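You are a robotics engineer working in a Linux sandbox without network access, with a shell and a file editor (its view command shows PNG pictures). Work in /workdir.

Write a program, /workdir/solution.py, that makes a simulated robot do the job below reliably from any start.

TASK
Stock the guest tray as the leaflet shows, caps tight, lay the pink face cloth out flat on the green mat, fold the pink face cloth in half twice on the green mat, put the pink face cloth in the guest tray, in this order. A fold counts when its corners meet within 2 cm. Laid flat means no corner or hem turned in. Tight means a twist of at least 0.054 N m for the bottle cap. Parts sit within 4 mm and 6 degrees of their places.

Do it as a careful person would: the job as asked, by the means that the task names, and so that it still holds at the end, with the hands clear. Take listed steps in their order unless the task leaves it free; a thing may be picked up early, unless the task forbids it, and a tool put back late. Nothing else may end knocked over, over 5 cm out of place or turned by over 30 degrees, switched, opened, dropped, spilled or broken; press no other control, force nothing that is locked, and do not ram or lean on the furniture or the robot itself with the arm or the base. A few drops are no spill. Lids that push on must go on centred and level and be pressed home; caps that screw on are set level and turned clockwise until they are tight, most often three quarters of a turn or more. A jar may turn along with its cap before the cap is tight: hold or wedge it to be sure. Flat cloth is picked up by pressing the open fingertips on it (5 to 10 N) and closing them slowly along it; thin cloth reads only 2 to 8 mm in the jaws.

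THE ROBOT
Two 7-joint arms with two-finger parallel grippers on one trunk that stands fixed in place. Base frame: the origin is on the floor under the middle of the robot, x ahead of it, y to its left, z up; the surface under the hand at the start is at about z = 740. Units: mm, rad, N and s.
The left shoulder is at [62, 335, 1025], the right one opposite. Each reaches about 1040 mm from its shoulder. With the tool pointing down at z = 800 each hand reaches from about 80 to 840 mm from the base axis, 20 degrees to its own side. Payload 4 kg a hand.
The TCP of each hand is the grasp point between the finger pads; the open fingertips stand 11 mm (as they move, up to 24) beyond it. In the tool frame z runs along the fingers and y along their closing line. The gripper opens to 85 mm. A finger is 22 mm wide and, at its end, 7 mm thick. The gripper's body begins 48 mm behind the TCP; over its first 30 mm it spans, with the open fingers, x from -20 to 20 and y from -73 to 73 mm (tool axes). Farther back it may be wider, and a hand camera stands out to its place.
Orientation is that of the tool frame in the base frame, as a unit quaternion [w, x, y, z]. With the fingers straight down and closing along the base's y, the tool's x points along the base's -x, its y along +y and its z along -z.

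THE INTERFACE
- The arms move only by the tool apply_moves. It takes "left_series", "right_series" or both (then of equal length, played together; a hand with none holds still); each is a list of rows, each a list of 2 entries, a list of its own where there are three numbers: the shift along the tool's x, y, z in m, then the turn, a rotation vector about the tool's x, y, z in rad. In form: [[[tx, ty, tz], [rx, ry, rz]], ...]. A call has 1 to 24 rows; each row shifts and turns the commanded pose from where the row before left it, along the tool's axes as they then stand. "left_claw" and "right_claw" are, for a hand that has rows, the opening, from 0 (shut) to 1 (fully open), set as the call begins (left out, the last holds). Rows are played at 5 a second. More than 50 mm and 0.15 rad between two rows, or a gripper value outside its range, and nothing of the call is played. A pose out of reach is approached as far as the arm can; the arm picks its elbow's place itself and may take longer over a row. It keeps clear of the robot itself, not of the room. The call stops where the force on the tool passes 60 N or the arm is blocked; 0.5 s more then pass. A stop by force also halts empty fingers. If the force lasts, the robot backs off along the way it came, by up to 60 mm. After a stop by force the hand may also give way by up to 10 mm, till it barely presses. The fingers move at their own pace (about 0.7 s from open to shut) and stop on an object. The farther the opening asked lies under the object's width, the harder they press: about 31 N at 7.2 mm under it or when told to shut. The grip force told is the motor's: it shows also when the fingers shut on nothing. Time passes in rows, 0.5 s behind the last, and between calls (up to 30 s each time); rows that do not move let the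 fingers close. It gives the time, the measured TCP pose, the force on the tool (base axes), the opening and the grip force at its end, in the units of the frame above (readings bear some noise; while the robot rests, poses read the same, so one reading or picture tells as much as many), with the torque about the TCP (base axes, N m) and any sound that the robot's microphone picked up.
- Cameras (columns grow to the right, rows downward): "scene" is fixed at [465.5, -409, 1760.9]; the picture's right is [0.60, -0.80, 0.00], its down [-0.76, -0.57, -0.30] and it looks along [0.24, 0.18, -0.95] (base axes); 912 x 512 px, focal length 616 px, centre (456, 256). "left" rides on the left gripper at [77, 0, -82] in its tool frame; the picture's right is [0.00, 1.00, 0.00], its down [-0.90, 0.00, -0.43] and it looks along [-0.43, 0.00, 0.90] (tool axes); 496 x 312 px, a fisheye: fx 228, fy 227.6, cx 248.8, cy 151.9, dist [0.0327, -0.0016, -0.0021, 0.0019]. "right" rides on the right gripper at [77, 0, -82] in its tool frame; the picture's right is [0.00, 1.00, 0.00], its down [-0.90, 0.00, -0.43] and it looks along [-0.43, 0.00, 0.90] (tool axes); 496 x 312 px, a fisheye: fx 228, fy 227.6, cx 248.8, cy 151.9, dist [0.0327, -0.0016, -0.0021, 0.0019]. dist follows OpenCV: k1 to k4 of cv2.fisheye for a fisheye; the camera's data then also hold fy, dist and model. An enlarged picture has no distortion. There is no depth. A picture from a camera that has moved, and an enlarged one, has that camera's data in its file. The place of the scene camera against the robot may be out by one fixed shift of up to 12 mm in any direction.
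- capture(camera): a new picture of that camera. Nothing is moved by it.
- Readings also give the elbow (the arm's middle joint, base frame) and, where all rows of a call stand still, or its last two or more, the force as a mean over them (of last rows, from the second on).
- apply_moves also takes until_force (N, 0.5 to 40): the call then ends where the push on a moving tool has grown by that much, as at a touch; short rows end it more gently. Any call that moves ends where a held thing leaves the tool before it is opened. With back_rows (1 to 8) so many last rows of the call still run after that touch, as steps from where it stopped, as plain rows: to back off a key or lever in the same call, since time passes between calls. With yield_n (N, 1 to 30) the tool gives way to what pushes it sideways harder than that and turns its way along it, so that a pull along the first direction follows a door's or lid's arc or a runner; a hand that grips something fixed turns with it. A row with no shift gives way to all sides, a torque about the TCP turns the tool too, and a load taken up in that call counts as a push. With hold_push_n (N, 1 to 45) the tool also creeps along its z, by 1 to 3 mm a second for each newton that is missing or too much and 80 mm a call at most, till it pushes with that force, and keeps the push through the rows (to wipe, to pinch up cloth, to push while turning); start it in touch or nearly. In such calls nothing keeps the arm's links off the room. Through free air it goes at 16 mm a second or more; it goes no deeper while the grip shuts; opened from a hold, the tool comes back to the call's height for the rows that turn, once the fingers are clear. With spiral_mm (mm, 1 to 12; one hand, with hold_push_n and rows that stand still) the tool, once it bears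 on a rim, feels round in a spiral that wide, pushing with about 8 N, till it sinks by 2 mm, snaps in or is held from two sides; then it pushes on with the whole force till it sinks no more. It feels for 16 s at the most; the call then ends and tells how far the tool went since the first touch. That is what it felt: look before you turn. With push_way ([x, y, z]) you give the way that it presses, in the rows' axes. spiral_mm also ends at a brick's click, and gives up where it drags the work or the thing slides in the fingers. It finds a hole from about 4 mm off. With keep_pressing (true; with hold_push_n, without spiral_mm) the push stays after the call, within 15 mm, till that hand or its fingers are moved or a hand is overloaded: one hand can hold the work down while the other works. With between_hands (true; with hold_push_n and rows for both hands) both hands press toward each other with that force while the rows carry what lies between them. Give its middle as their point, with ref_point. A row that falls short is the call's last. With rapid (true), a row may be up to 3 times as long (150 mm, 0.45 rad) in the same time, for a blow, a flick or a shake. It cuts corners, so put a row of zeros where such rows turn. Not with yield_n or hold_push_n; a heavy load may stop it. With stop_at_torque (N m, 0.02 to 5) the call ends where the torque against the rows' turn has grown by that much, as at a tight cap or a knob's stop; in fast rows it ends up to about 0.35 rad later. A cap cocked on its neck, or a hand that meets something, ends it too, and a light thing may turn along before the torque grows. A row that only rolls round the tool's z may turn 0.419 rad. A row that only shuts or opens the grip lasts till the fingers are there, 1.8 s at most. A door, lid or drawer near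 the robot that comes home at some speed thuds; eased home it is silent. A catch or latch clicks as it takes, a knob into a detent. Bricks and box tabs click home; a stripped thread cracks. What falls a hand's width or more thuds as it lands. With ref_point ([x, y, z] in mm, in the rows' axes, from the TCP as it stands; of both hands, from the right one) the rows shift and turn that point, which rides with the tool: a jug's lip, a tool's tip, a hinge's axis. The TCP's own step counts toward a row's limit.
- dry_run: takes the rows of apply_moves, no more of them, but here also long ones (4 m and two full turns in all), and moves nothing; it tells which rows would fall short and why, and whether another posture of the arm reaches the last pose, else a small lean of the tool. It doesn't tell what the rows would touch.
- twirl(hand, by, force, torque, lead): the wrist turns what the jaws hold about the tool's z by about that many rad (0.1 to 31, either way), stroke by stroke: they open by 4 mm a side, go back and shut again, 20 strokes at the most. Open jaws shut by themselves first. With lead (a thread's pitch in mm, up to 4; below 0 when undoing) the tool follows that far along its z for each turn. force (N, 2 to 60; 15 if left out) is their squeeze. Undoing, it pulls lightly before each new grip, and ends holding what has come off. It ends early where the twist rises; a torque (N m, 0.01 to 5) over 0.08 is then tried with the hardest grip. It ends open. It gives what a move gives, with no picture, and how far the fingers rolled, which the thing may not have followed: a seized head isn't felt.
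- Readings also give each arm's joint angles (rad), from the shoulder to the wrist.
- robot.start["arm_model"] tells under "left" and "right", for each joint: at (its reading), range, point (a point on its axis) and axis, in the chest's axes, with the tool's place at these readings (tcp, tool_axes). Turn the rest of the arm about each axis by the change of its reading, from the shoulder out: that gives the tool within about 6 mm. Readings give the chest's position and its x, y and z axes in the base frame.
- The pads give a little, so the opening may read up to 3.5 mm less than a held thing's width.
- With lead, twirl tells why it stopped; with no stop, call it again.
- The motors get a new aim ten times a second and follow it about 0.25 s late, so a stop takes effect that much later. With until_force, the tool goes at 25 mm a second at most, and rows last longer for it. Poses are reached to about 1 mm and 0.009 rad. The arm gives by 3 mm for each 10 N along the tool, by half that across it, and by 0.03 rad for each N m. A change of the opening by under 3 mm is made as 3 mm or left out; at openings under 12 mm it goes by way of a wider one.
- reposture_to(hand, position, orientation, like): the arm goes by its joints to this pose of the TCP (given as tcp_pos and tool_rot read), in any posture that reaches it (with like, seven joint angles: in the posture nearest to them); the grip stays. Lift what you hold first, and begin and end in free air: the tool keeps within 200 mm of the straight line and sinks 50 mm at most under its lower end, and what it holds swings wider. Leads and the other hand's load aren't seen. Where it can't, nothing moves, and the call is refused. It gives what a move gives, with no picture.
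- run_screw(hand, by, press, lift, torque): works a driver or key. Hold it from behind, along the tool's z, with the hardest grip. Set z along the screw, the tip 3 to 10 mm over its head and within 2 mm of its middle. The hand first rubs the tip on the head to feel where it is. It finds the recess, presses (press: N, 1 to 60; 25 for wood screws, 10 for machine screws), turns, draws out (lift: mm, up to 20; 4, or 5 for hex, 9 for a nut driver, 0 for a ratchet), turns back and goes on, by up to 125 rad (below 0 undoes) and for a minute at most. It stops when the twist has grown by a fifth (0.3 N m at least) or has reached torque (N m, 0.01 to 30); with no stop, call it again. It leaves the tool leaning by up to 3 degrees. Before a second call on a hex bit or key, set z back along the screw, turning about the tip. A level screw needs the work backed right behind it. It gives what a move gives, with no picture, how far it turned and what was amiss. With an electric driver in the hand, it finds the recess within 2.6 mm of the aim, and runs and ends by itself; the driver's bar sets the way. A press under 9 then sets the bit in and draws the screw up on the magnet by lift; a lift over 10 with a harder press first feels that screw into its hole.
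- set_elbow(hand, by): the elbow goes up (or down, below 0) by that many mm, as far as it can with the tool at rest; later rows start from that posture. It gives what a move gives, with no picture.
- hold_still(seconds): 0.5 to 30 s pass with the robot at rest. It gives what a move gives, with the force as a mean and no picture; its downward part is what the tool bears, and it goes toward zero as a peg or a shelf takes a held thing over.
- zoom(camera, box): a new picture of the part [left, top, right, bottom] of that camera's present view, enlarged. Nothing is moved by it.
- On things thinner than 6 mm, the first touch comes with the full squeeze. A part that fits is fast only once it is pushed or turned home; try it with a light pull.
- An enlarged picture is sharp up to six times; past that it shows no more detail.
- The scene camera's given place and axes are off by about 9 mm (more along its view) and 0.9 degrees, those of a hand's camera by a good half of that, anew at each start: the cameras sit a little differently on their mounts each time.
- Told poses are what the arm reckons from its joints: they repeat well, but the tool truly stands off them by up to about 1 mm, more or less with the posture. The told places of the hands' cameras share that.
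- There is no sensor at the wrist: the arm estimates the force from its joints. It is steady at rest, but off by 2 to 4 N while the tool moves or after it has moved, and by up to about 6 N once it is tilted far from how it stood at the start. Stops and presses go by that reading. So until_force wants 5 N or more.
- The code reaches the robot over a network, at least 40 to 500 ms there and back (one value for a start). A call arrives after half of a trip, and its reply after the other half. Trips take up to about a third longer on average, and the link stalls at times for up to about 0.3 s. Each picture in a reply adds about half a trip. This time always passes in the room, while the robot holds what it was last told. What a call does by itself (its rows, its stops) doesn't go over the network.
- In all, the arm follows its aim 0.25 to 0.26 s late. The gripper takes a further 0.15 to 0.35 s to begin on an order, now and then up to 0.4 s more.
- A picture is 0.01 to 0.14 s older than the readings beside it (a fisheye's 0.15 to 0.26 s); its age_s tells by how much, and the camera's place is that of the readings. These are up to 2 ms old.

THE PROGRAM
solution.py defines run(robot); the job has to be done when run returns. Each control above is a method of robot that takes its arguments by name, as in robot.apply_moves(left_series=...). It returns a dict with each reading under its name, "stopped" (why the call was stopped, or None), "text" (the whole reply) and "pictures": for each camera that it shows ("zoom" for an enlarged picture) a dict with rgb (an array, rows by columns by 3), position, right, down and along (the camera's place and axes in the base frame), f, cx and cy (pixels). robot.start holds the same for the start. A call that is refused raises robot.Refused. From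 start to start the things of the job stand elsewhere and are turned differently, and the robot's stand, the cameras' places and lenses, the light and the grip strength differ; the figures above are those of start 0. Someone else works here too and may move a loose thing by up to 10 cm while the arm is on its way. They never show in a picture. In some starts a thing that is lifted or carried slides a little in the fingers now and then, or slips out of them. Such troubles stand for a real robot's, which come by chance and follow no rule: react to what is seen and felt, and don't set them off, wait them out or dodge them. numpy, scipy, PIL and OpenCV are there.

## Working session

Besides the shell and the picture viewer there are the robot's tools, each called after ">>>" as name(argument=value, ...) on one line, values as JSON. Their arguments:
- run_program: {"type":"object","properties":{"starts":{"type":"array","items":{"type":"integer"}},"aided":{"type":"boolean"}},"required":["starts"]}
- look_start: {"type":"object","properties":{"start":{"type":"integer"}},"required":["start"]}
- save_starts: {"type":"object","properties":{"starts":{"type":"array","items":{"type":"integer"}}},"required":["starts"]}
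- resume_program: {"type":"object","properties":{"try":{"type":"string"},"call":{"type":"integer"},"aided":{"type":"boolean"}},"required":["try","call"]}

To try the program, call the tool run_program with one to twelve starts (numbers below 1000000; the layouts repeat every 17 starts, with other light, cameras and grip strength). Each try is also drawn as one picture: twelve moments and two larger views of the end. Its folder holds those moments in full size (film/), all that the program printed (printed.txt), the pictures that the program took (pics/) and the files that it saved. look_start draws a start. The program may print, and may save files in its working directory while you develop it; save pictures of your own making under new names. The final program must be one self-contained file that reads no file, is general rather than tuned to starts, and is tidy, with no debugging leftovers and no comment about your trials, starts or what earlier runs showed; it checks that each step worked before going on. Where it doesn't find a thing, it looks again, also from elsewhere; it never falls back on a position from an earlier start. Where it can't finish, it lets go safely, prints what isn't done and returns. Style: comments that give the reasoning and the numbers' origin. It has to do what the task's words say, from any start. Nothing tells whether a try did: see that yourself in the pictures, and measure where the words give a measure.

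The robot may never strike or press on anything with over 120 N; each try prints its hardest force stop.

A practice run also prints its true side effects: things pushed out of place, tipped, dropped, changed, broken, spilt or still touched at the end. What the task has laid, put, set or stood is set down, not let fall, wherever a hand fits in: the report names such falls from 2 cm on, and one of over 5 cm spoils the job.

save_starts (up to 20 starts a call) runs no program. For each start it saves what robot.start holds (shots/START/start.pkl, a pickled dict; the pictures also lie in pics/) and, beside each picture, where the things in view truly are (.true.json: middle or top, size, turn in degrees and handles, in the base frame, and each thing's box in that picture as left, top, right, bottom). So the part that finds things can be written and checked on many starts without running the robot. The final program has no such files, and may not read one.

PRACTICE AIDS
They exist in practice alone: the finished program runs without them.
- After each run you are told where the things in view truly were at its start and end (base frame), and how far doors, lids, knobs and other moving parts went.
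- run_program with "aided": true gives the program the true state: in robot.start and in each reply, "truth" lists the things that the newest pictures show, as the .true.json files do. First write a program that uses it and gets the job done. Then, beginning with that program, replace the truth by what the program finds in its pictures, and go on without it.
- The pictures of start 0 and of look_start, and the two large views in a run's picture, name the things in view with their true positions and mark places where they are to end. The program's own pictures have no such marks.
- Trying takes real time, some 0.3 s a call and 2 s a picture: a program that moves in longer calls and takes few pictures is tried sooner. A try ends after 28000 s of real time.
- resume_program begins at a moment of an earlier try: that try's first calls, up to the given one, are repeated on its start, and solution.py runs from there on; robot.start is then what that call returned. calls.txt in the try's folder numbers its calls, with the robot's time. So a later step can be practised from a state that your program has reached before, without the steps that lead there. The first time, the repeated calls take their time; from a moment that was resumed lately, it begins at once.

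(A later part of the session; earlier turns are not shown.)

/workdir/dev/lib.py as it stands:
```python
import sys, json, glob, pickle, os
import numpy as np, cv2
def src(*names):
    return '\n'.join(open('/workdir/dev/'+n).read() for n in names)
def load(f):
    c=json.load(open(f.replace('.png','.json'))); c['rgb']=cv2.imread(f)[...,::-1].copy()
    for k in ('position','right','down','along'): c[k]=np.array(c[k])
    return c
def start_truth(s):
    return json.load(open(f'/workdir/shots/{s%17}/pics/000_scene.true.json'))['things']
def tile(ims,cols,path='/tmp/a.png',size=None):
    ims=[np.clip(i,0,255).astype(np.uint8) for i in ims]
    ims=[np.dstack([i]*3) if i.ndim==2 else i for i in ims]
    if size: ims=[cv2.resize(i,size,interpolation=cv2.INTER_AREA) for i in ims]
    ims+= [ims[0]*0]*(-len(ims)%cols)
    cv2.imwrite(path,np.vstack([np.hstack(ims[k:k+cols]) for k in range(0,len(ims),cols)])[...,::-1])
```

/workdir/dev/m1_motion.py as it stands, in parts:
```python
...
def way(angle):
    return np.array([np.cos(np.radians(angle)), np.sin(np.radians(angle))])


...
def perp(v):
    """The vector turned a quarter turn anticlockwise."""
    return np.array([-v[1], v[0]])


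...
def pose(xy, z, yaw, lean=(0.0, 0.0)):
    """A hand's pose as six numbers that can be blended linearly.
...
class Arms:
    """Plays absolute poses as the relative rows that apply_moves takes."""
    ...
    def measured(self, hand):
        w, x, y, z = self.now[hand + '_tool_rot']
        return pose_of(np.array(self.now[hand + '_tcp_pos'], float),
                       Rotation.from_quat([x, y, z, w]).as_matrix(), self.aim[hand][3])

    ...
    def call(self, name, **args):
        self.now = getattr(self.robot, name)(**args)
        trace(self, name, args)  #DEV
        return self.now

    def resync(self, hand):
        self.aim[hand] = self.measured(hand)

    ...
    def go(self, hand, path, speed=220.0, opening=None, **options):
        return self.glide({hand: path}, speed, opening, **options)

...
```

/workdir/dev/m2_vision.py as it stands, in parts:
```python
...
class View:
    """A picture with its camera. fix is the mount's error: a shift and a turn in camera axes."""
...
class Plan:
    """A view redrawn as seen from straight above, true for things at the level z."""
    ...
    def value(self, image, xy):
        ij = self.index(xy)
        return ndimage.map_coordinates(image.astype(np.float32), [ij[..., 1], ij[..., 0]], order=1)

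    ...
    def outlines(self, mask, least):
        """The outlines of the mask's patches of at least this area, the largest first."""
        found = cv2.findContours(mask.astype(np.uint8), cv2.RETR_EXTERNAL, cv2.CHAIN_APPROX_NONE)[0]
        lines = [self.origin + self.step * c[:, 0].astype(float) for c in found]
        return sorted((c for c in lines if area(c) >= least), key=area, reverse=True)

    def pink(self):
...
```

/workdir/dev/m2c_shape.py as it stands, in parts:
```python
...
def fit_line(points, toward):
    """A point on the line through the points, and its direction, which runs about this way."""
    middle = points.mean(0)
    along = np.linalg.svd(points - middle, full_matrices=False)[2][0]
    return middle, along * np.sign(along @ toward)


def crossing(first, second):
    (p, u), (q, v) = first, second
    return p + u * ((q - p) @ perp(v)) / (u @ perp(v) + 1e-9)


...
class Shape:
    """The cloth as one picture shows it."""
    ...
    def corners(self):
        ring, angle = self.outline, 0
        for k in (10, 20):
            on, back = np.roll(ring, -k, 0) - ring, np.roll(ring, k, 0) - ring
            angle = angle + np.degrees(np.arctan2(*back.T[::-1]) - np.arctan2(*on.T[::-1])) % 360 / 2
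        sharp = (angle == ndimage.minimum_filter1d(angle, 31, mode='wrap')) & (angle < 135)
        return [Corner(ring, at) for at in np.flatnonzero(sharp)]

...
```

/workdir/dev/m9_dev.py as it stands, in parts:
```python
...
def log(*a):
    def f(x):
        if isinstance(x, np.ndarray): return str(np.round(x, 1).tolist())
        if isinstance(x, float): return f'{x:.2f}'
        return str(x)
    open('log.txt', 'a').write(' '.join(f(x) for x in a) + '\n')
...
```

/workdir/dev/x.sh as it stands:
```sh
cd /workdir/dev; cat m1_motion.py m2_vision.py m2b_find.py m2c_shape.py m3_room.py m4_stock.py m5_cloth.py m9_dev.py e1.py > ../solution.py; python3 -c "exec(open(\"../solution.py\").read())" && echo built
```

View /tmp/a.png

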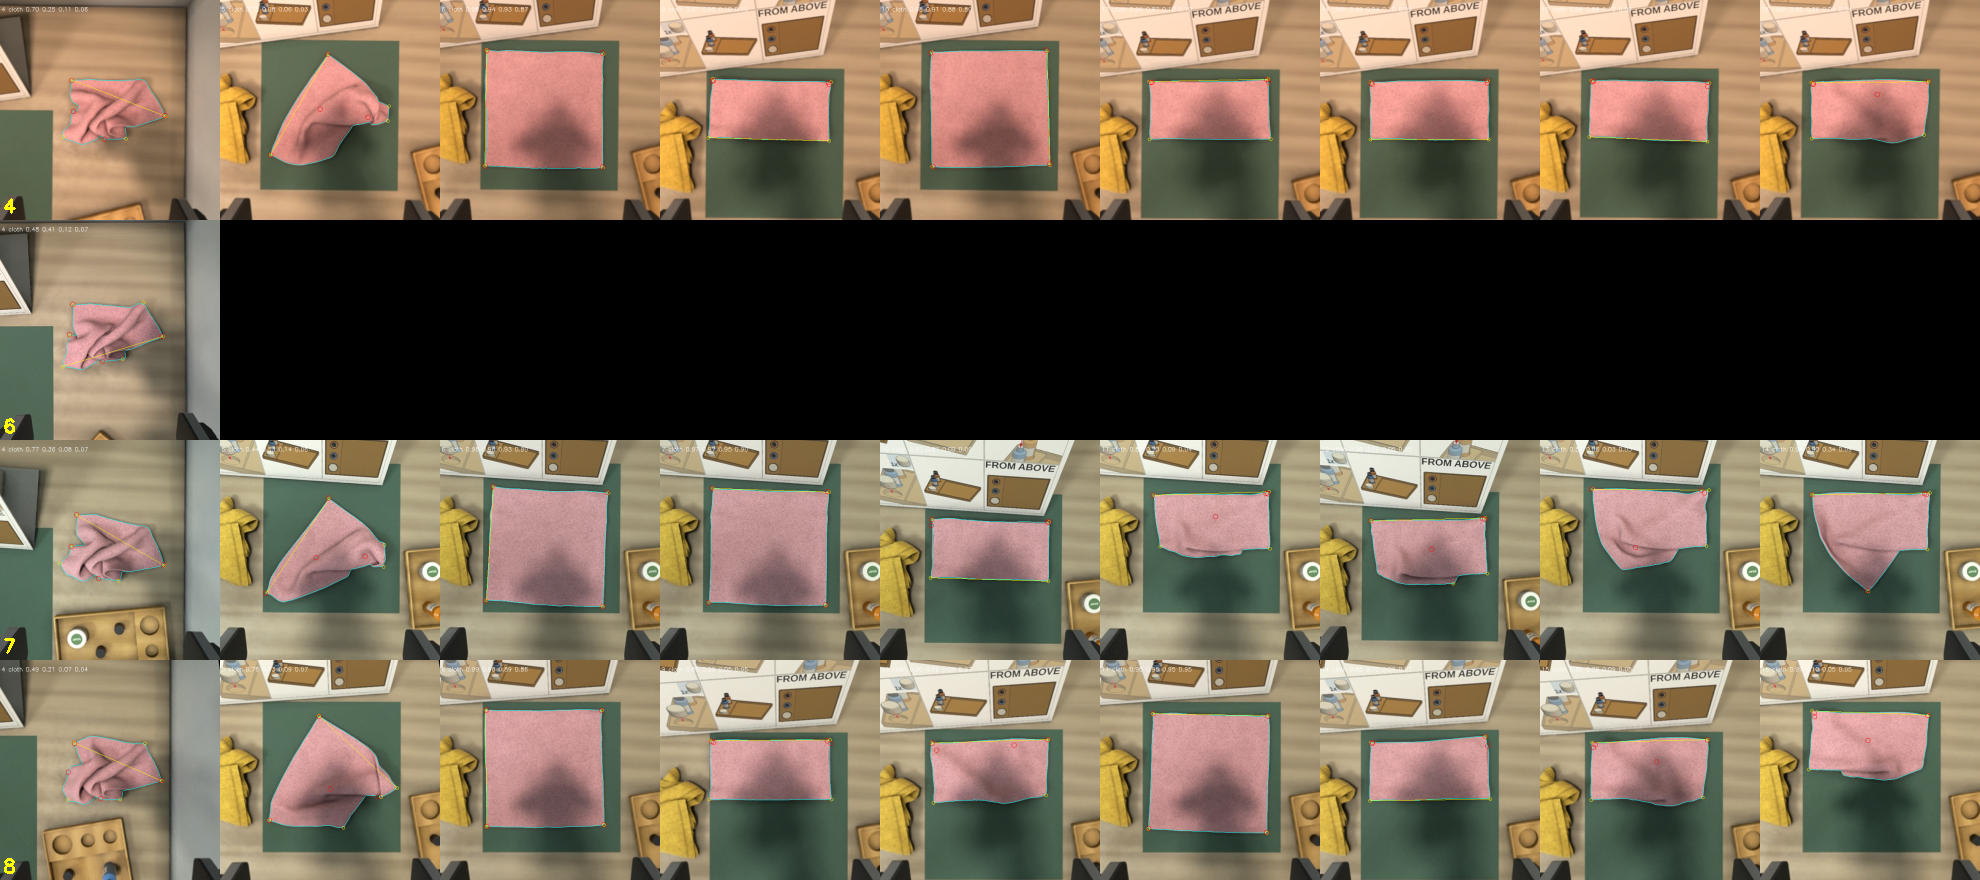

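```bash
cd /workdir; tail -7 runs/029_start6/trace.txt | cut -c1-330; tail -3 runs/029_start6/log.txt | cut -c1-200
cat > /tmp/ds.py <<'E'
import sys; sys.path.insert(0,'/workdir/dev')
from lib import *
exec(src('m1_motion.py','m2_vision.py','m2b_find.py','m2c_shape.py','m3_room.py'))
import re
def shapes():
    for f in sorted(glob.glob('/workdir/runs/*/k*.pkl')):
        pic,place,ax,org,shp,z,c=pickle.load(open(f,'rb'))
        v=View(pic,np.zeros(6)); v.place,v.axes=place,ax
        half=(shp[0]-1)/2; pl=Plan(v,org+half,half,z)
        yield f[14:],Shape(pl,pl.outlines(pl.pink(),2500)[0]),c
    for d in sorted(glob.glob('/workdir/runs/02[678]*')):
        s=int(d.split('start')[1]); t=[x for x in start_truth(s) if 'pink' in x['name']][0]
        fx=np.array(eval(re.search(r'fix (\[.*?\])',open(d+'/log.txt').read()).group(1)))/10
        for f in sorted(glob.glob(d+'/pics/*zoom.png')):
            v=View(load(f),fx)
            if v.place[2]>1200:
                pl=Plan(v,np.array(t['centre'][:2]),200,744.)
                yield f[14:],Shape(pl,pl.outlines(pl.pink(),2500)[0]),np.array(t['own_corners']); break
E
cat > /tmp/t.py <<'E'
exec(open('/tmp/ds.py').read())
rows=[]
for name,sh,c in shapes():
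    if sh.area>0.8*277**2 or (sh.area>0.45*277**2 and 'k005' not in name): continue
    for k in sh.corners():
        true=np.linalg.norm(c[:,:2]-k.xy,axis=1).min()<9
        pl=sh.plan; g=np.log(cv2.GaussianBlur(pl.grey,(0,0),2)+4)
        pts=np.array([k.xy+r*way(k.inward+a*k.angle) for r in range(10,36,3) for a in (-.25,0,.25)])
        rough=np.std(pl.value(g,pts))
        sides=[sh.outline[(k.at+s*np.arange(3,45))%len(sh.outline)] for s in (1,-1)]
        bend=max(np.std((p-fit_line(p,p[-1]-p[0])[0])@perp(fit_line(p,p[-1]-p[0])[1])) for p in sides)
        sides=[sh.outline[(k.at+s*np.arange(5,30))%len(sh.outline)] for s in (1,-1)]
        blunt=np.linalg.norm(sh.outline-crossing(*[fit_line(p,p[-1]-p[0]) for p in sides]),axis=1).min()
        rows.append((true,k.angle,blunt,rough,bend,k.merit))
r=np.array(rows,float); np.set_printoptions(precision=2,suppress=True,linewidth=200)
for t in (1,0):
    x=r[r[:,0]==t]; print(t,len(x)); 
    for i,n in enumerate(['angle','blunt','rough','bend','merit']): print('  ',n,np.percentile(x[:,i+1],[0,5,25,50,75,95,100]))
print(r[(r[:,0]==0)&(r[:,5]>.5)][:,1:])
E
python3 /tmp/t.py
```

```text
[78/65.7] apply r [743.9, -407.0, 1095.7, 0.3, 16.6, 0.2] F [-1.1, -0.8, 1.3] Tz -0.09 w 85.1 0.1 E [387, -289, 1287]  
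[79/66.6] apply r [744.1, -407.0, 1096.2, 0.3, 16.8, 0.2] F [-1.4, -0.8, 1.3] Tz -0.09 w 85.1 0.1 E [386, -289, 1288]  
[83/70.2] apply r [779.5, -477.2, 966.7, 65.5, 13.0, -8.1] F [-1.0, -0.8, 2.3] Tz -0.15 w 39.9 0.0 E [439, -286, 1203]  
[84/71.3] apply r [785.5, -488.8, 943.2, 77.5, 12.1, -9.6] F [-1.1, 0.9, 1.7] Tz -0.24 w 39.9 0.2 E [452, -289, 1172]  ['right hand out of reach, approached as far as the arm can: row 2 (row 2: joint 1 at its end (1 is at the shoulder); short by 10.0 mm and 0.07 rad)']
[85/72.3] set_e r [785.6, -488.7, 943.4, 77.5, 12.2, -9.7] F [-1.3, 1.1, 1.5] Tz -0.23 w 39.9 0.1 E [452, -288, 1172] {'by': 150} ['right hand out of reach, approached as far as the arm can: row 1']
[86/73.4] apply r [788.6, -493.3, 932.3, 83.3, 12.2, -10.1] F [-1.0, 1.2, 1.7] Tz -0.16 w 39.9 0.1 E [455, -289, 1165]  ['right hand out of reach, approached as far as the arm can: row 2 (row 2: joint 1 at its end (1 is at the shoulder); short by 7.0 mm and 0.052 rad)']
[87/74.4] set_e r [788.5, -493.4, 932.4, 83.3, 12.2, -10.1] F [-1.0, 1.2, 1.7] Tz -0.17 w 39.9 0.0 E [455, -288, 1165] {'by': 150} ['right hand out of reach, approached as far as the arm can: row 1']
  ! 72.30 ['right hand out of reach, approached as far as the arm can: row 1']
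  ! 73.40 ['right hand out of reach, approached as far as the arm can: row 2 (row 2: joint 1 at its end (1 is at the shoulder); short by 7.0 mm and 0.052 rad)']
  ! 74.40 ['right hand out of reach, approached as far as the arm can: row 1']
1 60
   angle [ 82.05  83.51  84.92  96.83 103.77 158.23 198.92]
   blunt [   0.2     0.47    1.47    1.87    2.87    3.54 1145.32]
   rough [0.01 0.01 0.02 0.04 0.07 0.12 0.23]
   bend [0.11 0.24 0.37 0.45 0.66 4.35 5.29]
   merit [0.   0.   0.67 0.86 0.98 1.   1.  ]
0 67
   angle [ 74.64  78.35  91.05 102.41 111.78 130.6  155.47]
   blunt [0.16 0.25 0.54 2.94 4.48 5.77 7.72]
   rough [0.02 0.03 0.04 0.07 0.09 0.14 0.22]
   bend [0.53 0.71 0.98 2.01 3.48 3.99 4.04]
   merit [0.   0.07 0.42 0.55 0.71 0.84 0.99]
[[ 92.23   2.26   0.07   4.04   0.95]
 [100.28   4.23   0.09   1.02   0.62]
 [ 84.07   4.51   0.02   0.87   0.79]
 [103.89   4.04   0.05   2.11   0.62]
 [ 95.57   3.88   0.18   1.24   0.85]
 [ 85.03   3.46   0.03   0.53   0.99]
 [ 98.76   4.21   0.07   0.78   0.74]
 [ 81.66   5.58   0.04   1.91   0.54]
 [ 97.66   3.25   0.08   0.82   0.72]
 [ 92.5    3.99   0.03   2.09   0.71]
 [105.88   0.65   0.08   4.02   0.6 ]
 [ 85.61   5.73   0.06   1.14   0.59]
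 [ 76.93   5.85   0.04   1.19   0.53]
 [ 98.57   0.87   0.07   4.01   0.82]
 [ 91.86   4.85   0.06   1.91   0.63]
 [108.6    0.27   0.11   3.6    0.52]
 [100.72   3.72   0.07   0.66   0.73]
 [ 82.81   5.33   0.04   2.04   0.54]
 [103.72   0.22   0.13   3.81   0.67]
 [ 91.23   4.67   0.08   0.84   0.81]
 [ 86.2    5.2    0.03   1.87   0.72]
 [106.2    0.53   0.08   4.     0.59]
 [ 87.3    5.25   0.06   1.17   0.58]
 [ 76.47   5.78   0.04   1.17   0.51]
 [ 98.75   1.46   0.06   3.93   0.81]
 [ 95.52   4.22   0.07   2.04   0.55]
 [105.78   0.46   0.11   3.74   0.61]
 [102.41   3.39   0.07   0.77   0.6 ]
 [ 83.33   5.19   0.05   2.01   0.59]
 [103.01   0.61   0.13   3.82   0.69]
 [ 90.86   5.18   0.07   2.06   0.71]
 [ 95.9    3.79   0.08   0.86   0.78]
 [ 88.23   5.29   0.03   2.04   0.63]
 [108.67   0.24   0.07   3.95   0.52]
 [ 85.67   5.66   0.06   1.26   0.64]
 [ 98.42   0.99   0.07   3.93   0.82]
 [ 93.16   4.5    0.06   1.92   0.61]
 [104.38   3.14   0.1    1.51   0.54]
 [ 83.36   3.41   0.03   0.73   0.97]
 [ 97.54   4.17   0.07   0.93   0.77]
 [ 83.94   4.46   0.03   0.93   0.77]
 [107.1    3.68   0.07   2.23   0.55]]
```

```bash
cd /workdir; tail -6 runs/029_start6/calls.txt | cut -c1-200; python3 - <<'E'
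import pickle,numpy as np
s=pickle.load(open('/workdir/shots/6/start.pkl','rb'))
m=s['arm_model']['right']
for j in (m['joints'] if 'joints' in m else m): print(j if not isinstance(j,str) else (j,m[j]))
print({k:v for k,v in m.items() if k!='joints'} if isinstance(m,dict) else '')
E
cat > dev/e1.py <<'E'
ROUNDS=7; PEEK=False; SHEAR=8
def run(robot):
    a=Arms(robot); a.wall=(way(-90),2000)
    def st(t): log(t,a.measured('right'),a.now['right_joint angles'],a.now['right_elbow'])
    st('0')
    for by in (-30,-30,):
        a.call('set_elbow',hand='right',by=by); st(by)
    a.resync('right')
    a.go('right',pose((800,-515),815,100,(12,-10))); st('go')
    a.call('set_elbow',hand='right',by=150); st('up')
E
bash dev/x.sh
```

```text
38 66.8 s zoom
39 70.2 s apply_moves
40 71.3 s apply_moves
41 72.3 s set_elbow
42 73.4 s apply_moves
43 74.4 s set_elbow
('at', [-1.6996, -0.50772, -0.86272, 1.92492, -0.37786, 1.56277, -2.23489])
('range', [[-3.05433, 3.05433], [-2.19911, 2.19911], [-3.05433, 3.05433], [0.03491, 2.53073], [-3.05433, 3.05433], [-2.04204, 2.04204], [-3.05433, 3.05433]])
('point', [[60.0, -330.0, -128.4], [54.7, -329.3, 0.0], [61.5, -227.1, 183.8], [79.3, -121.9, 365.3], [212.4, -282.4, 361.6], [277.9, -365.7, 361.0], [278.1, -365.8, 193.5]])
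('axis', [[0.0, 0.0, 1.0], [0.9917, -0.1284, 0.0], [-0.0624, -0.4822, -0.8738], [0.7302, 0.5748, -0.3693], [-0.6165, 0.7873, 0.0064], [0.7873, 0.6166, -0.0005], [-0.0006, 0.0016, 1.0]])
('slides', [False, False, False, False, False, False, False])
('tcp', [278.2, -366.1, 51.5])
('tool_axes', [[-1.0, -0.0003, -0.0006], [-0.0003, 1.0, -0.0017], [0.0006, -0.0016, -1.0]])
{'at': [-1.6996, -0.50772, -0.86272, 1.92492, -0.37786, 1.56277, -2.23489], 'range': [[-3.05433, 3.05433], [-2.19911, 2.19911], [-3.05433, 3.05433], [0.03491, 2.53073], [-3.05433, 3.05433], [-2.04204, 2.04204], [-3.05433, 3.05433]], 'point': [[60.0, -330.0, -128.4], [54.7, -329.3, 0.0], [61.5, -227.1, 183.8], [79.3, -121.9, 365.3], [212.4, -282.4, 361.6], [277.9, -365.7, 361.0], [278.1, -365.8, 193.5]], 'axis': [[0.0, 0.0, 1.0], [0.9917, -0.1284, 0.0], [-0.0624, -0.4822, -0.8738], [0.7302, 0.5748, -0.3693], [-0.6165, 0.7873, 0.0064], [0.7873, 0.6166, -0.0005], [-0.0006, 0.0016, 1.0]], 'slides': [False, False, False, False, False, False, False], 'tcp': [278.2, -366.1, 51.5], 'tool_axes': [[-1.0, -0.0003, -0.0006], [-0.0003, 1.0, -0.0017], [0.0006, -0.0016, -1.0]]}
built
```

>>> resume_program(try="029_start6", call=42, aided=false)

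```text
start 6: the program ran to its end; ended at 79 s after 4 calls; force stops 0; side effects: none; picture: runs/030_start6/film.png
truly, at the start (base frame, mm): guest tray middle [454.0, -337.0, 750.0], turned 139.0 degrees; little shampoo bottle middle [362.0, -316.0, 780.0], turned 139.0 degrees; little lotion bottle middle [436.0, -382.0, 780.0], turned 139.0 degrees; round soap middle [423.0, -254.0, 757.0], turned 139.0 degrees; bottle cap middle [433.0, -318.0, 753.0], turned 139.0 degrees; bottle cap middle [502.0, -312.0, 753.0], turned 139.0 degrees; pink face cloth middle [787.0, -401.0, 762.0], its own corners [[798.0, -322.0, 744.0], [735.0, -400.0, 743.0], [794.0, -541.0, 743.0], [870.0, -330.0, 744.0]], 32% lying open; green mat top [640.0, -115.0, 740.0], turned -90.0 degrees; guest tray inside top [429.0, -314.0, 745.0], turned 139.0 degrees; yellow t-shirt middle [624.0, 155.0, 763.0], its own corners (two of the hem, then the upper outer ends) [[535.0, 135.0, 742.0], [605.0, 76.0, 755.0], [679.0, 67.0, 751.0], [589.0, 256.0, 741.0]], the middle of its top edge [731.0, 122.0, 754.0], 24% lying open
truly, at the end (base frame, mm): guest tray middle [414.0, -377.0, 750.0], turned 139.0 degrees; little shampoo bottle middle [322.0, -357.0, 780.0], turned 139.0 degrees; little lotion bottle middle [396.0, -422.0, 780.0], turned 139.0 degrees; round soap middle [383.0, -295.0, 757.0], turned 139.0 degrees; bottle cap middle [393.0, -359.0, 753.0], turned 139.0 degrees; bottle cap middle [462.0, -353.0, 753.0], turned 139.0 degrees; pink face cloth middle [787.0, -401.0, 762.0], its own corners [[798.0, -322.0, 744.0], [735.0, -400.0, 743.0], [794.0, -541.0, 743.0], [870.0, -330.0, 744.0]], 32% lying open; green mat top [640.0, -115.0,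 740.0], turned -90.0 degrees; guest tray inside top [389.0, -355.0, 745.0], turned 139.0 degrees; folded blue t-shirt middle [611.0, 394.0, 770.0], turned -89.0 degrees; folded blue t-shirt middle [607.0, 387.0, 750.0], turned -91.0 degrees; yellow t-shirt middle [624.0, 155.0, 763.0], its own corners (two of the hem, then the upper outer ends) [[535.0, 135.0, 742.0], [605.0, 76.0, 755.0], [679.0, 67.0, 751.0], [589.0, 256.0, 741.0]], the middle of its top edge [731.0, 122.0, 754.0], 24% lying open
```

```bash
cd /workdir; cat runs/030*/log.txt | cut -c1-220
```

```text
0 [788.5, -493.6, 932.3, 83.3, 12.2, -10.1] [-3.067, -1.215, -1.564, 0.559, -1.335, 1.602, 1.976] [455.0, -289.1, 1165.1]
-30 [788.3, -493.7, 932.3, 83.2, 12.2, -10.1] [-3.065, -1.22, -1.543, 0.56, -1.354, 1.607, 1.977] [455.0, -287.9, 1162.8]
  ! 76.20 ['right hand out of reach, approached as far as the arm can: row 1']
-30 [788.3, -493.7, 932.4, 83.2, 12.2, -10.1] [-3.065, -1.22, -1.543, 0.56, -1.354, 1.607, 1.977] [455.0, -287.9, 1162.8]
go [800.4, -515.4, 814.5, 100.1, 12.1, -10.4] [-3.054, -1.377, -1.597, 0.674, -1.395, 1.429, 2.339] [472.0, -282.1, 1100.1]
  ! 79.20 ['right hand out of reach, approached as far as the arm can: row 1']
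up [800.6, -515.5, 814.8, 100.1, 12.1, -10.4] [-3.061, -1.335, -1.742, 0.675, -1.257, 1.374, 2.328] [468.1, -284.0, 1117.1]
```

```bash
cd /workdir; wc -l dev/*.py; cat dev/x.sh; cat dev/m1_motion.py
```

```text
    88 dev/base0.py
    10 dev/e1.py
    67 dev/e_stock1.py
    16 dev/lib.py
   286 dev/m1_motion.py
   179 dev/m2_vision.py
   227 dev/m2b_find.py
    89 dev/m2c_shape.py
   309 dev/m3_room.py
   382 dev/m4_stock.py
   241 dev/m5_cloth.py
    63 dev/m9_dev.py
    15 dev/mont.py
    26 dev/ortho.py
    35 dev/x_cloth.py
  2033 total
cd /workdir/dev; cat m1_motion.py m2_vision.py m2b_find.py m2c_shape.py m3_room.py m4_stock.py m5_cloth.py m9_dev.py e1.py > ../solution.py; python3 -c "exec(open(\"../solution.py\").read())" && echo built
import cv2
import numpy as np
from scipy import ndimage
from scipy.optimize import least_squares
from scipy.spatial.transform import Rotation

# Lengths are in mm and angles in degrees, all in the base frame.

# ---------------------------------------------------------------- geometry

HANDS = ('left', 'right')
TABLE = 740.0       # the counter's height, as the task gives it; contacts are felt, not assumed
SHOULDER = {'left': np.array([60.0, 330.0, 1025.0]), 'right': np.array([60.0, -330.0, 1025.0])}
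TIP = 24.0          # the shut fingertips stand this far beyond the TCP
WRIST = 309.5       # wrist centre behind the TCP, from arm_model
REACH = (290.0, 718.0)  # shoulder to wrist; the links allow 244 to 735, the ends are kept spare


def unit(v):
    return np.asarray(v, float) / (np.linalg.norm(v) + 1e-12)


def way(angle):
    return np.array([np.cos(np.radians(angle)), np.sin(np.radians(angle))])


def heading(v):
    return float(np.degrees(np.arctan2(v[1], v[0])))


def wrap(angle, period=360.0):
    return (angle + period / 2) % period - period / 2


def perp(v):
    """The vector turned a quarter turn anticlockwise."""
    return np.array([-v[1], v[0]])


def spin(angle):
    return np.column_stack([way(angle), perp(way(angle))])


def dist(a, b):
    return float(np.linalg.norm(np.asarray(a, float) - b))


def pose(xy, z, yaw, lean=(0.0, 0.0)):
    """A hand's pose as six numbers that can be blended linearly.

    xy and z place the shut fingertips. yaw is the heading of the camera's side of the hand; it
    is never wrapped, so a blend cannot cross the wrist's end stop, which lies where the camera
    points back along the arm. lean tips the fingers from straight down toward its direction.
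    """
    return np.array([xy[0], xy[1], z, yaw, lean[0], lean[1]], float)


def shifted(p, xy=(0.0, 0.0), z=0.0):
    return p + np.array([xy[0], xy[1], z, 0.0, 0.0, 0.0])


def axes(p):
    lean = Rotation.from_rotvec(np.radians([p[5], -p[4], 0.0])).as_matrix()
    c, s = way(p[3])
    return lean @ np.array([[c, s, 0.0], [s, -c, 0.0], [0.0, 0.0, -1.0]])


def tcp(p):
    return p[:3] - TIP * axes(p)[:, 2]


def pose_of(position, matrix, near_yaw):
    z = matrix[:, 2]
    lean = unit(z[:2]) * np.degrees(np.arctan2(np.hypot(z[0], z[1]), -z[2]))
    upright = Rotation.from_rotvec(np.radians([-lean[1], lean[0], 0.0])).as_matrix() @ matrix
    tip = position + TIP * z
    return pose(tip, tip[2], near_yaw + wrap(heading(upright[:, 0]) - near_yaw), lean)


def tip_rise(opening):
    """How far the tips draw back as the jaws open: they swing on 57 mm links, 13 mm in all."""
    return 56.9 - np.sqrt(57.15 ** 2 - (opening / 2 - 5.2) ** 2)


def touching(p, opening):
    """The pose moved so that the lowest edges of the open fingertips are where its point was."""
    x, _, z = axes(p).T
    return p + np.append(z * tip_rise(opening) + x * 11 * np.clip(x[2] / 0.1, -1, 1), np.zeros(3))


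def hand_balls(p, opening):
    """Balls (centres, radii) that wrap the hand, measured from pictures of it."""
    half = opening / 2
    balls = [(0, 0, -75, 30), (84, 0, -98, 22), (55, 0, -115, 15),      # palm, camera, its stalk
             (-40, 0, -92, 22), (-40, 0, -118, 22), (0, 0, -310, 55)]   # box on the back, wrist
    balls += [(0, 0, z, 41) for z in range(-115, -290, -40)]
    for side in (-1, 1):
        balls += [(0, side * (half + 3), 10 - tip_rise(opening), 12),
                  (0, side * (half + 8), -15 - tip_rise(opening), 16),
                  (0, side * (30 + 0.5 * half), -52, 25), (0, side * 42, -82, 25),
                  (57, side * 24, -152, 28)]                            # sensor head
    balls = np.array(balls, float)
    return tcp(p) + balls[:, :3] @ axes(p).T, balls[:, 3]


def hand_gap(a, b, opening=40.0):
    (ca, ra), (cb, rb) = hand_balls(a, opening), hand_balls(b, opening)
    return float((np.linalg.norm(ca[:, None] - cb, axis=2) - ra[:, None] - rb).min())


def arm_heading(hand, p):
    return heading(p[:2] - SHOULDER[hand][:2])


def wrist(p):
    return p[:3] - (TIP + WRIST) * axes(p)[:, 2]


def stretch(hand, p):
    return dist(wrist(p), SHOULDER[hand])


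def arm_gap(left, right):
    """How far, seen from above, either wrist keeps from the line of the other arm."""
    gaps = []
    for own, other, shoulder in ((left, right, SHOULDER['right']), (right, left, SHOULDER['left'])):
        arm, point = (wrist(other) - shoulder)[:2], (wrist(own) - shoulder)[:2]
        gaps.append(dist(point, arm * np.clip(point @ arm / (arm @ arm), 0, 1)))
    return min(gaps)


def reachable(hand, p):
    return (REACH[0] <= stretch(hand, p) <= REACH[1]
            and abs(p[3] - arm_heading(hand, p)) <= 150)    # the wrist's stop is at 175


def leaned(hand, p):
    """The pose, leaning outward along the arm just as much as its reach asks."""
    p = p.copy()
    for _ in range(70):
        if stretch(hand, p) <= REACH[1]:
            break
        p[4:] += way(arm_heading(hand, p))
    return p


# ---------------------------------------------------------------- moving

class Trouble(Exception):
    """A step cannot be done; the text tells which."""


class Arms:
    """Plays absolute poses as the relative rows that apply_moves takes."""

    ROW_TIME, ROW_SHIFT, ROW_TURN, ROWS = 0.2, 48.0, 0.145, 24   # just inside the limits

    def __init__(self, robot):
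        self.robot = robot
        self.now = robot.start
        self.aim = {h: pose((0, 0), 0, self.wrist_yaw(h)) for h in HANDS}
        self.aim = {h: self.measured(h) for h in HANDS}
        self.adrift = set()     # hands whose commanded pose is only roughly known after a contact
        self.wall = (way(-90), 590.0)   # normal and offset; taken to be close until it is seen
        self.topped = None      # where the right elbow was when it was last raised

    def wrist_yaw(self, hand):
        """The yaw to within a fraction of a turn, from the last joint, to fix its winding."""
        last = np.degrees(self.now[hand + '_joint angles'][6])
        return arm_heading(hand, self.now[hand + '_tcp_pos']) + (last if hand == 'right' else -last)

    def measured(self, hand):
        w, x, y, z = self.now[hand + '_tool_rot']
        return pose_of(np.array(self.now[hand + '_tcp_pos'], float),
                       Rotation.from_quat([x, y, z, w]).as_matrix(), self.aim[hand][3])

    def width(self, hand):
        return self.now[hand + '_gripper_width']

    def force(self, hand):
        return np.array(self.now.get(hand + '_mean force', self.now[hand + '_force']), float)

    def call(self, name, **args):
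        self.now = getattr(self.robot, name)(**args)
        trace(self, name, args)  #DEV
        return self.now

    def resync(self, hand):
        self.aim[hand] = self.measured(hand)

    def mind_elbow(self, goal):
        """Raises the right elbow if the next move might take it to the wall, of which the arm knows nothing.

        The elbow is 72 thick. It drifts to the right by 0.8 for each degree of an anticlockwise
        roll, and follows the hand by about half.
        """
        normal, offset = self.wall
        step, elbow = goal - self.aim['right'], self.now['right_elbow']
        drift = 0.9 * max(step[3], 0) + 0.6 * max(normal @ step[:2], 0) + 0.15 * np.linalg.norm(step[:3]) + dist(step[4:], 0)
        if offset - normal @ elbow[:2] < 100 + drift and (self.topped is None or dist(elbow, self.topped) > 25):
            self.topped = self.call('set_elbow', hand='right', by=150)['right_elbow']

    def play(self, tracks, opening=None, **options):
        """Plays lists of poses, one a row. Returns why the motion ended early, or None."""
        count = len(next(iter(tracks.values())))
        calls = -(-count // self.ROWS)
        if 'right' in tracks:
            yaws = [self.aim['right'][3]] + [p[3] for p in tracks['right']]
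            calls = max(calls, int(np.ceil(np.maximum(np.diff(yaws), 0).sum() / 95)))
        for part in np.array_split(np.arange(count), calls):
            args = dict(options)
            if 'right' in tracks and not options:
                self.mind_elbow(tracks['right'][part[-1]])
            for hand, track in tracks.items():
                rows, last = [], self.aim[hand]
                for p in (track[i] for i in part):
                    turn = Rotation.from_matrix(axes(last).T @ axes(p)).as_rotvec()
                    shift = axes(last).T @ (tcp(p) - tcp(last)) / 1000
                    rows.append([shift.tolist(), turn.tolist()])
                    last = p
                args[hand + '_series'] = rows
                if opening is not None:
                    args[hand + '_claw'] = min(1.0, opening / 85.0)
            reply = self.call('apply_moves', **args)
            short = any(dist(self.measured(h)[:4], track[part[-1]][:4]) > 5 for h, track in tracks.items())
            cut = reply['stopped'] or ('out of reach' if short and 'out of reach' in reply['text'] else None)
            for hand, track in tracks.items():
                self.aim[hand] = track[part[-1]].copy()
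                pushed = bool(cut) or 'hold_push_n' in options or 'yield_n' in options
                moved = dist(track[0][:3], track[part[-1]][:3]) > 5
                if pushed or (hand in self.adrift and moved):
                    self.resync(hand)
                    (self.adrift.add if pushed else self.adrift.discard)(hand)
            if cut:
                return cut
        return None

    def glide(self, paths, speed=220.0, opening=None, **options):
        """Moves hands together through their waypoints, easing in and out."""
        knots = {h: np.vstack([self.aim[h], np.atleast_2d(path)]) for h, path in paths.items()}
        legs = np.full(len(next(iter(knots.values()))) - 1, 1e-6)       # rows for each leg
        for k in knots.values():
            for i, (a, b) in enumerate(zip(k[:-1], k[1:])):
                turn = np.radians(np.hypot(b[3] - a[3], dist(a[4:], b[4:])))
                shift = dist(a[:3], b[:3])
                legs[i] = max(legs[i], shift / (speed * self.ROW_TIME), turn / self.ROW_TURN,
                              (shift + TIP * turn) / self.ROW_SHIFT)
        marks = np.concatenate([[0.0], np.cumsum(legs)])
        count = int(np.ceil(marks[-1])) + (2 if marks[-1] > 1 else 0)
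        while True:
            pace = np.minimum(1.0, np.minimum(np.arange(count) + 1, count - np.arange(count)) / 2.5)
            at = np.cumsum(pace) / pace.sum() * marks[-1]
            tracks = {h: np.column_stack([np.interp(at, marks, k[:, i]) for i in range(6)])
                      for h, k in knots.items()}
            if all(self.fits(self.aim[h], track) for h, track in tracks.items()):
                return self.play(tracks, opening, **options)
            count += 1

    def fits(self, last, track):
        for p in track:
            turn = Rotation.from_matrix(axes(last).T @ axes(p)).magnitude()
            if turn > self.ROW_TURN + 0.003 or dist(tcp(p), tcp(last)) > self.ROW_SHIFT + 1:
                return False
            last = p
        return True

    def go(self, hand, path, speed=220.0, opening=None, **options):
        return self.glide({hand: path}, speed, opening, **options)

    def stay(self, hands, rows=1, opening=None, **options):
        """Rows without motion: for the fingers, a press, or a steady force reading."""
        return self.play({h: [self.aim[h]] * rows for h in hands}, opening, **options)

    def screw(self, hand, by, press):
        """Turns a hand clockwise about its own axis under a steady press.

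        Rows of more than about 8 degrees would be made up by swinging the elbow.
        """
        count = int(np.ceil(by / 8.0))
        for part in np.array_split(np.arange(count), -(-count // self.ROWS)):
            rows = [[[0, 0, 0], [0, 0, np.radians(by) / count]]] * len(part)
            reply = self.call('apply_moves', **{hand + '_series': rows}, hold_push_n=press, keep_pressing=True)
            self.aim[hand][3] -= by * len(part) / count / (2 if reply['stopped'] else 1)
            self.resync(hand)
            if reply['stopped']:
                break
```

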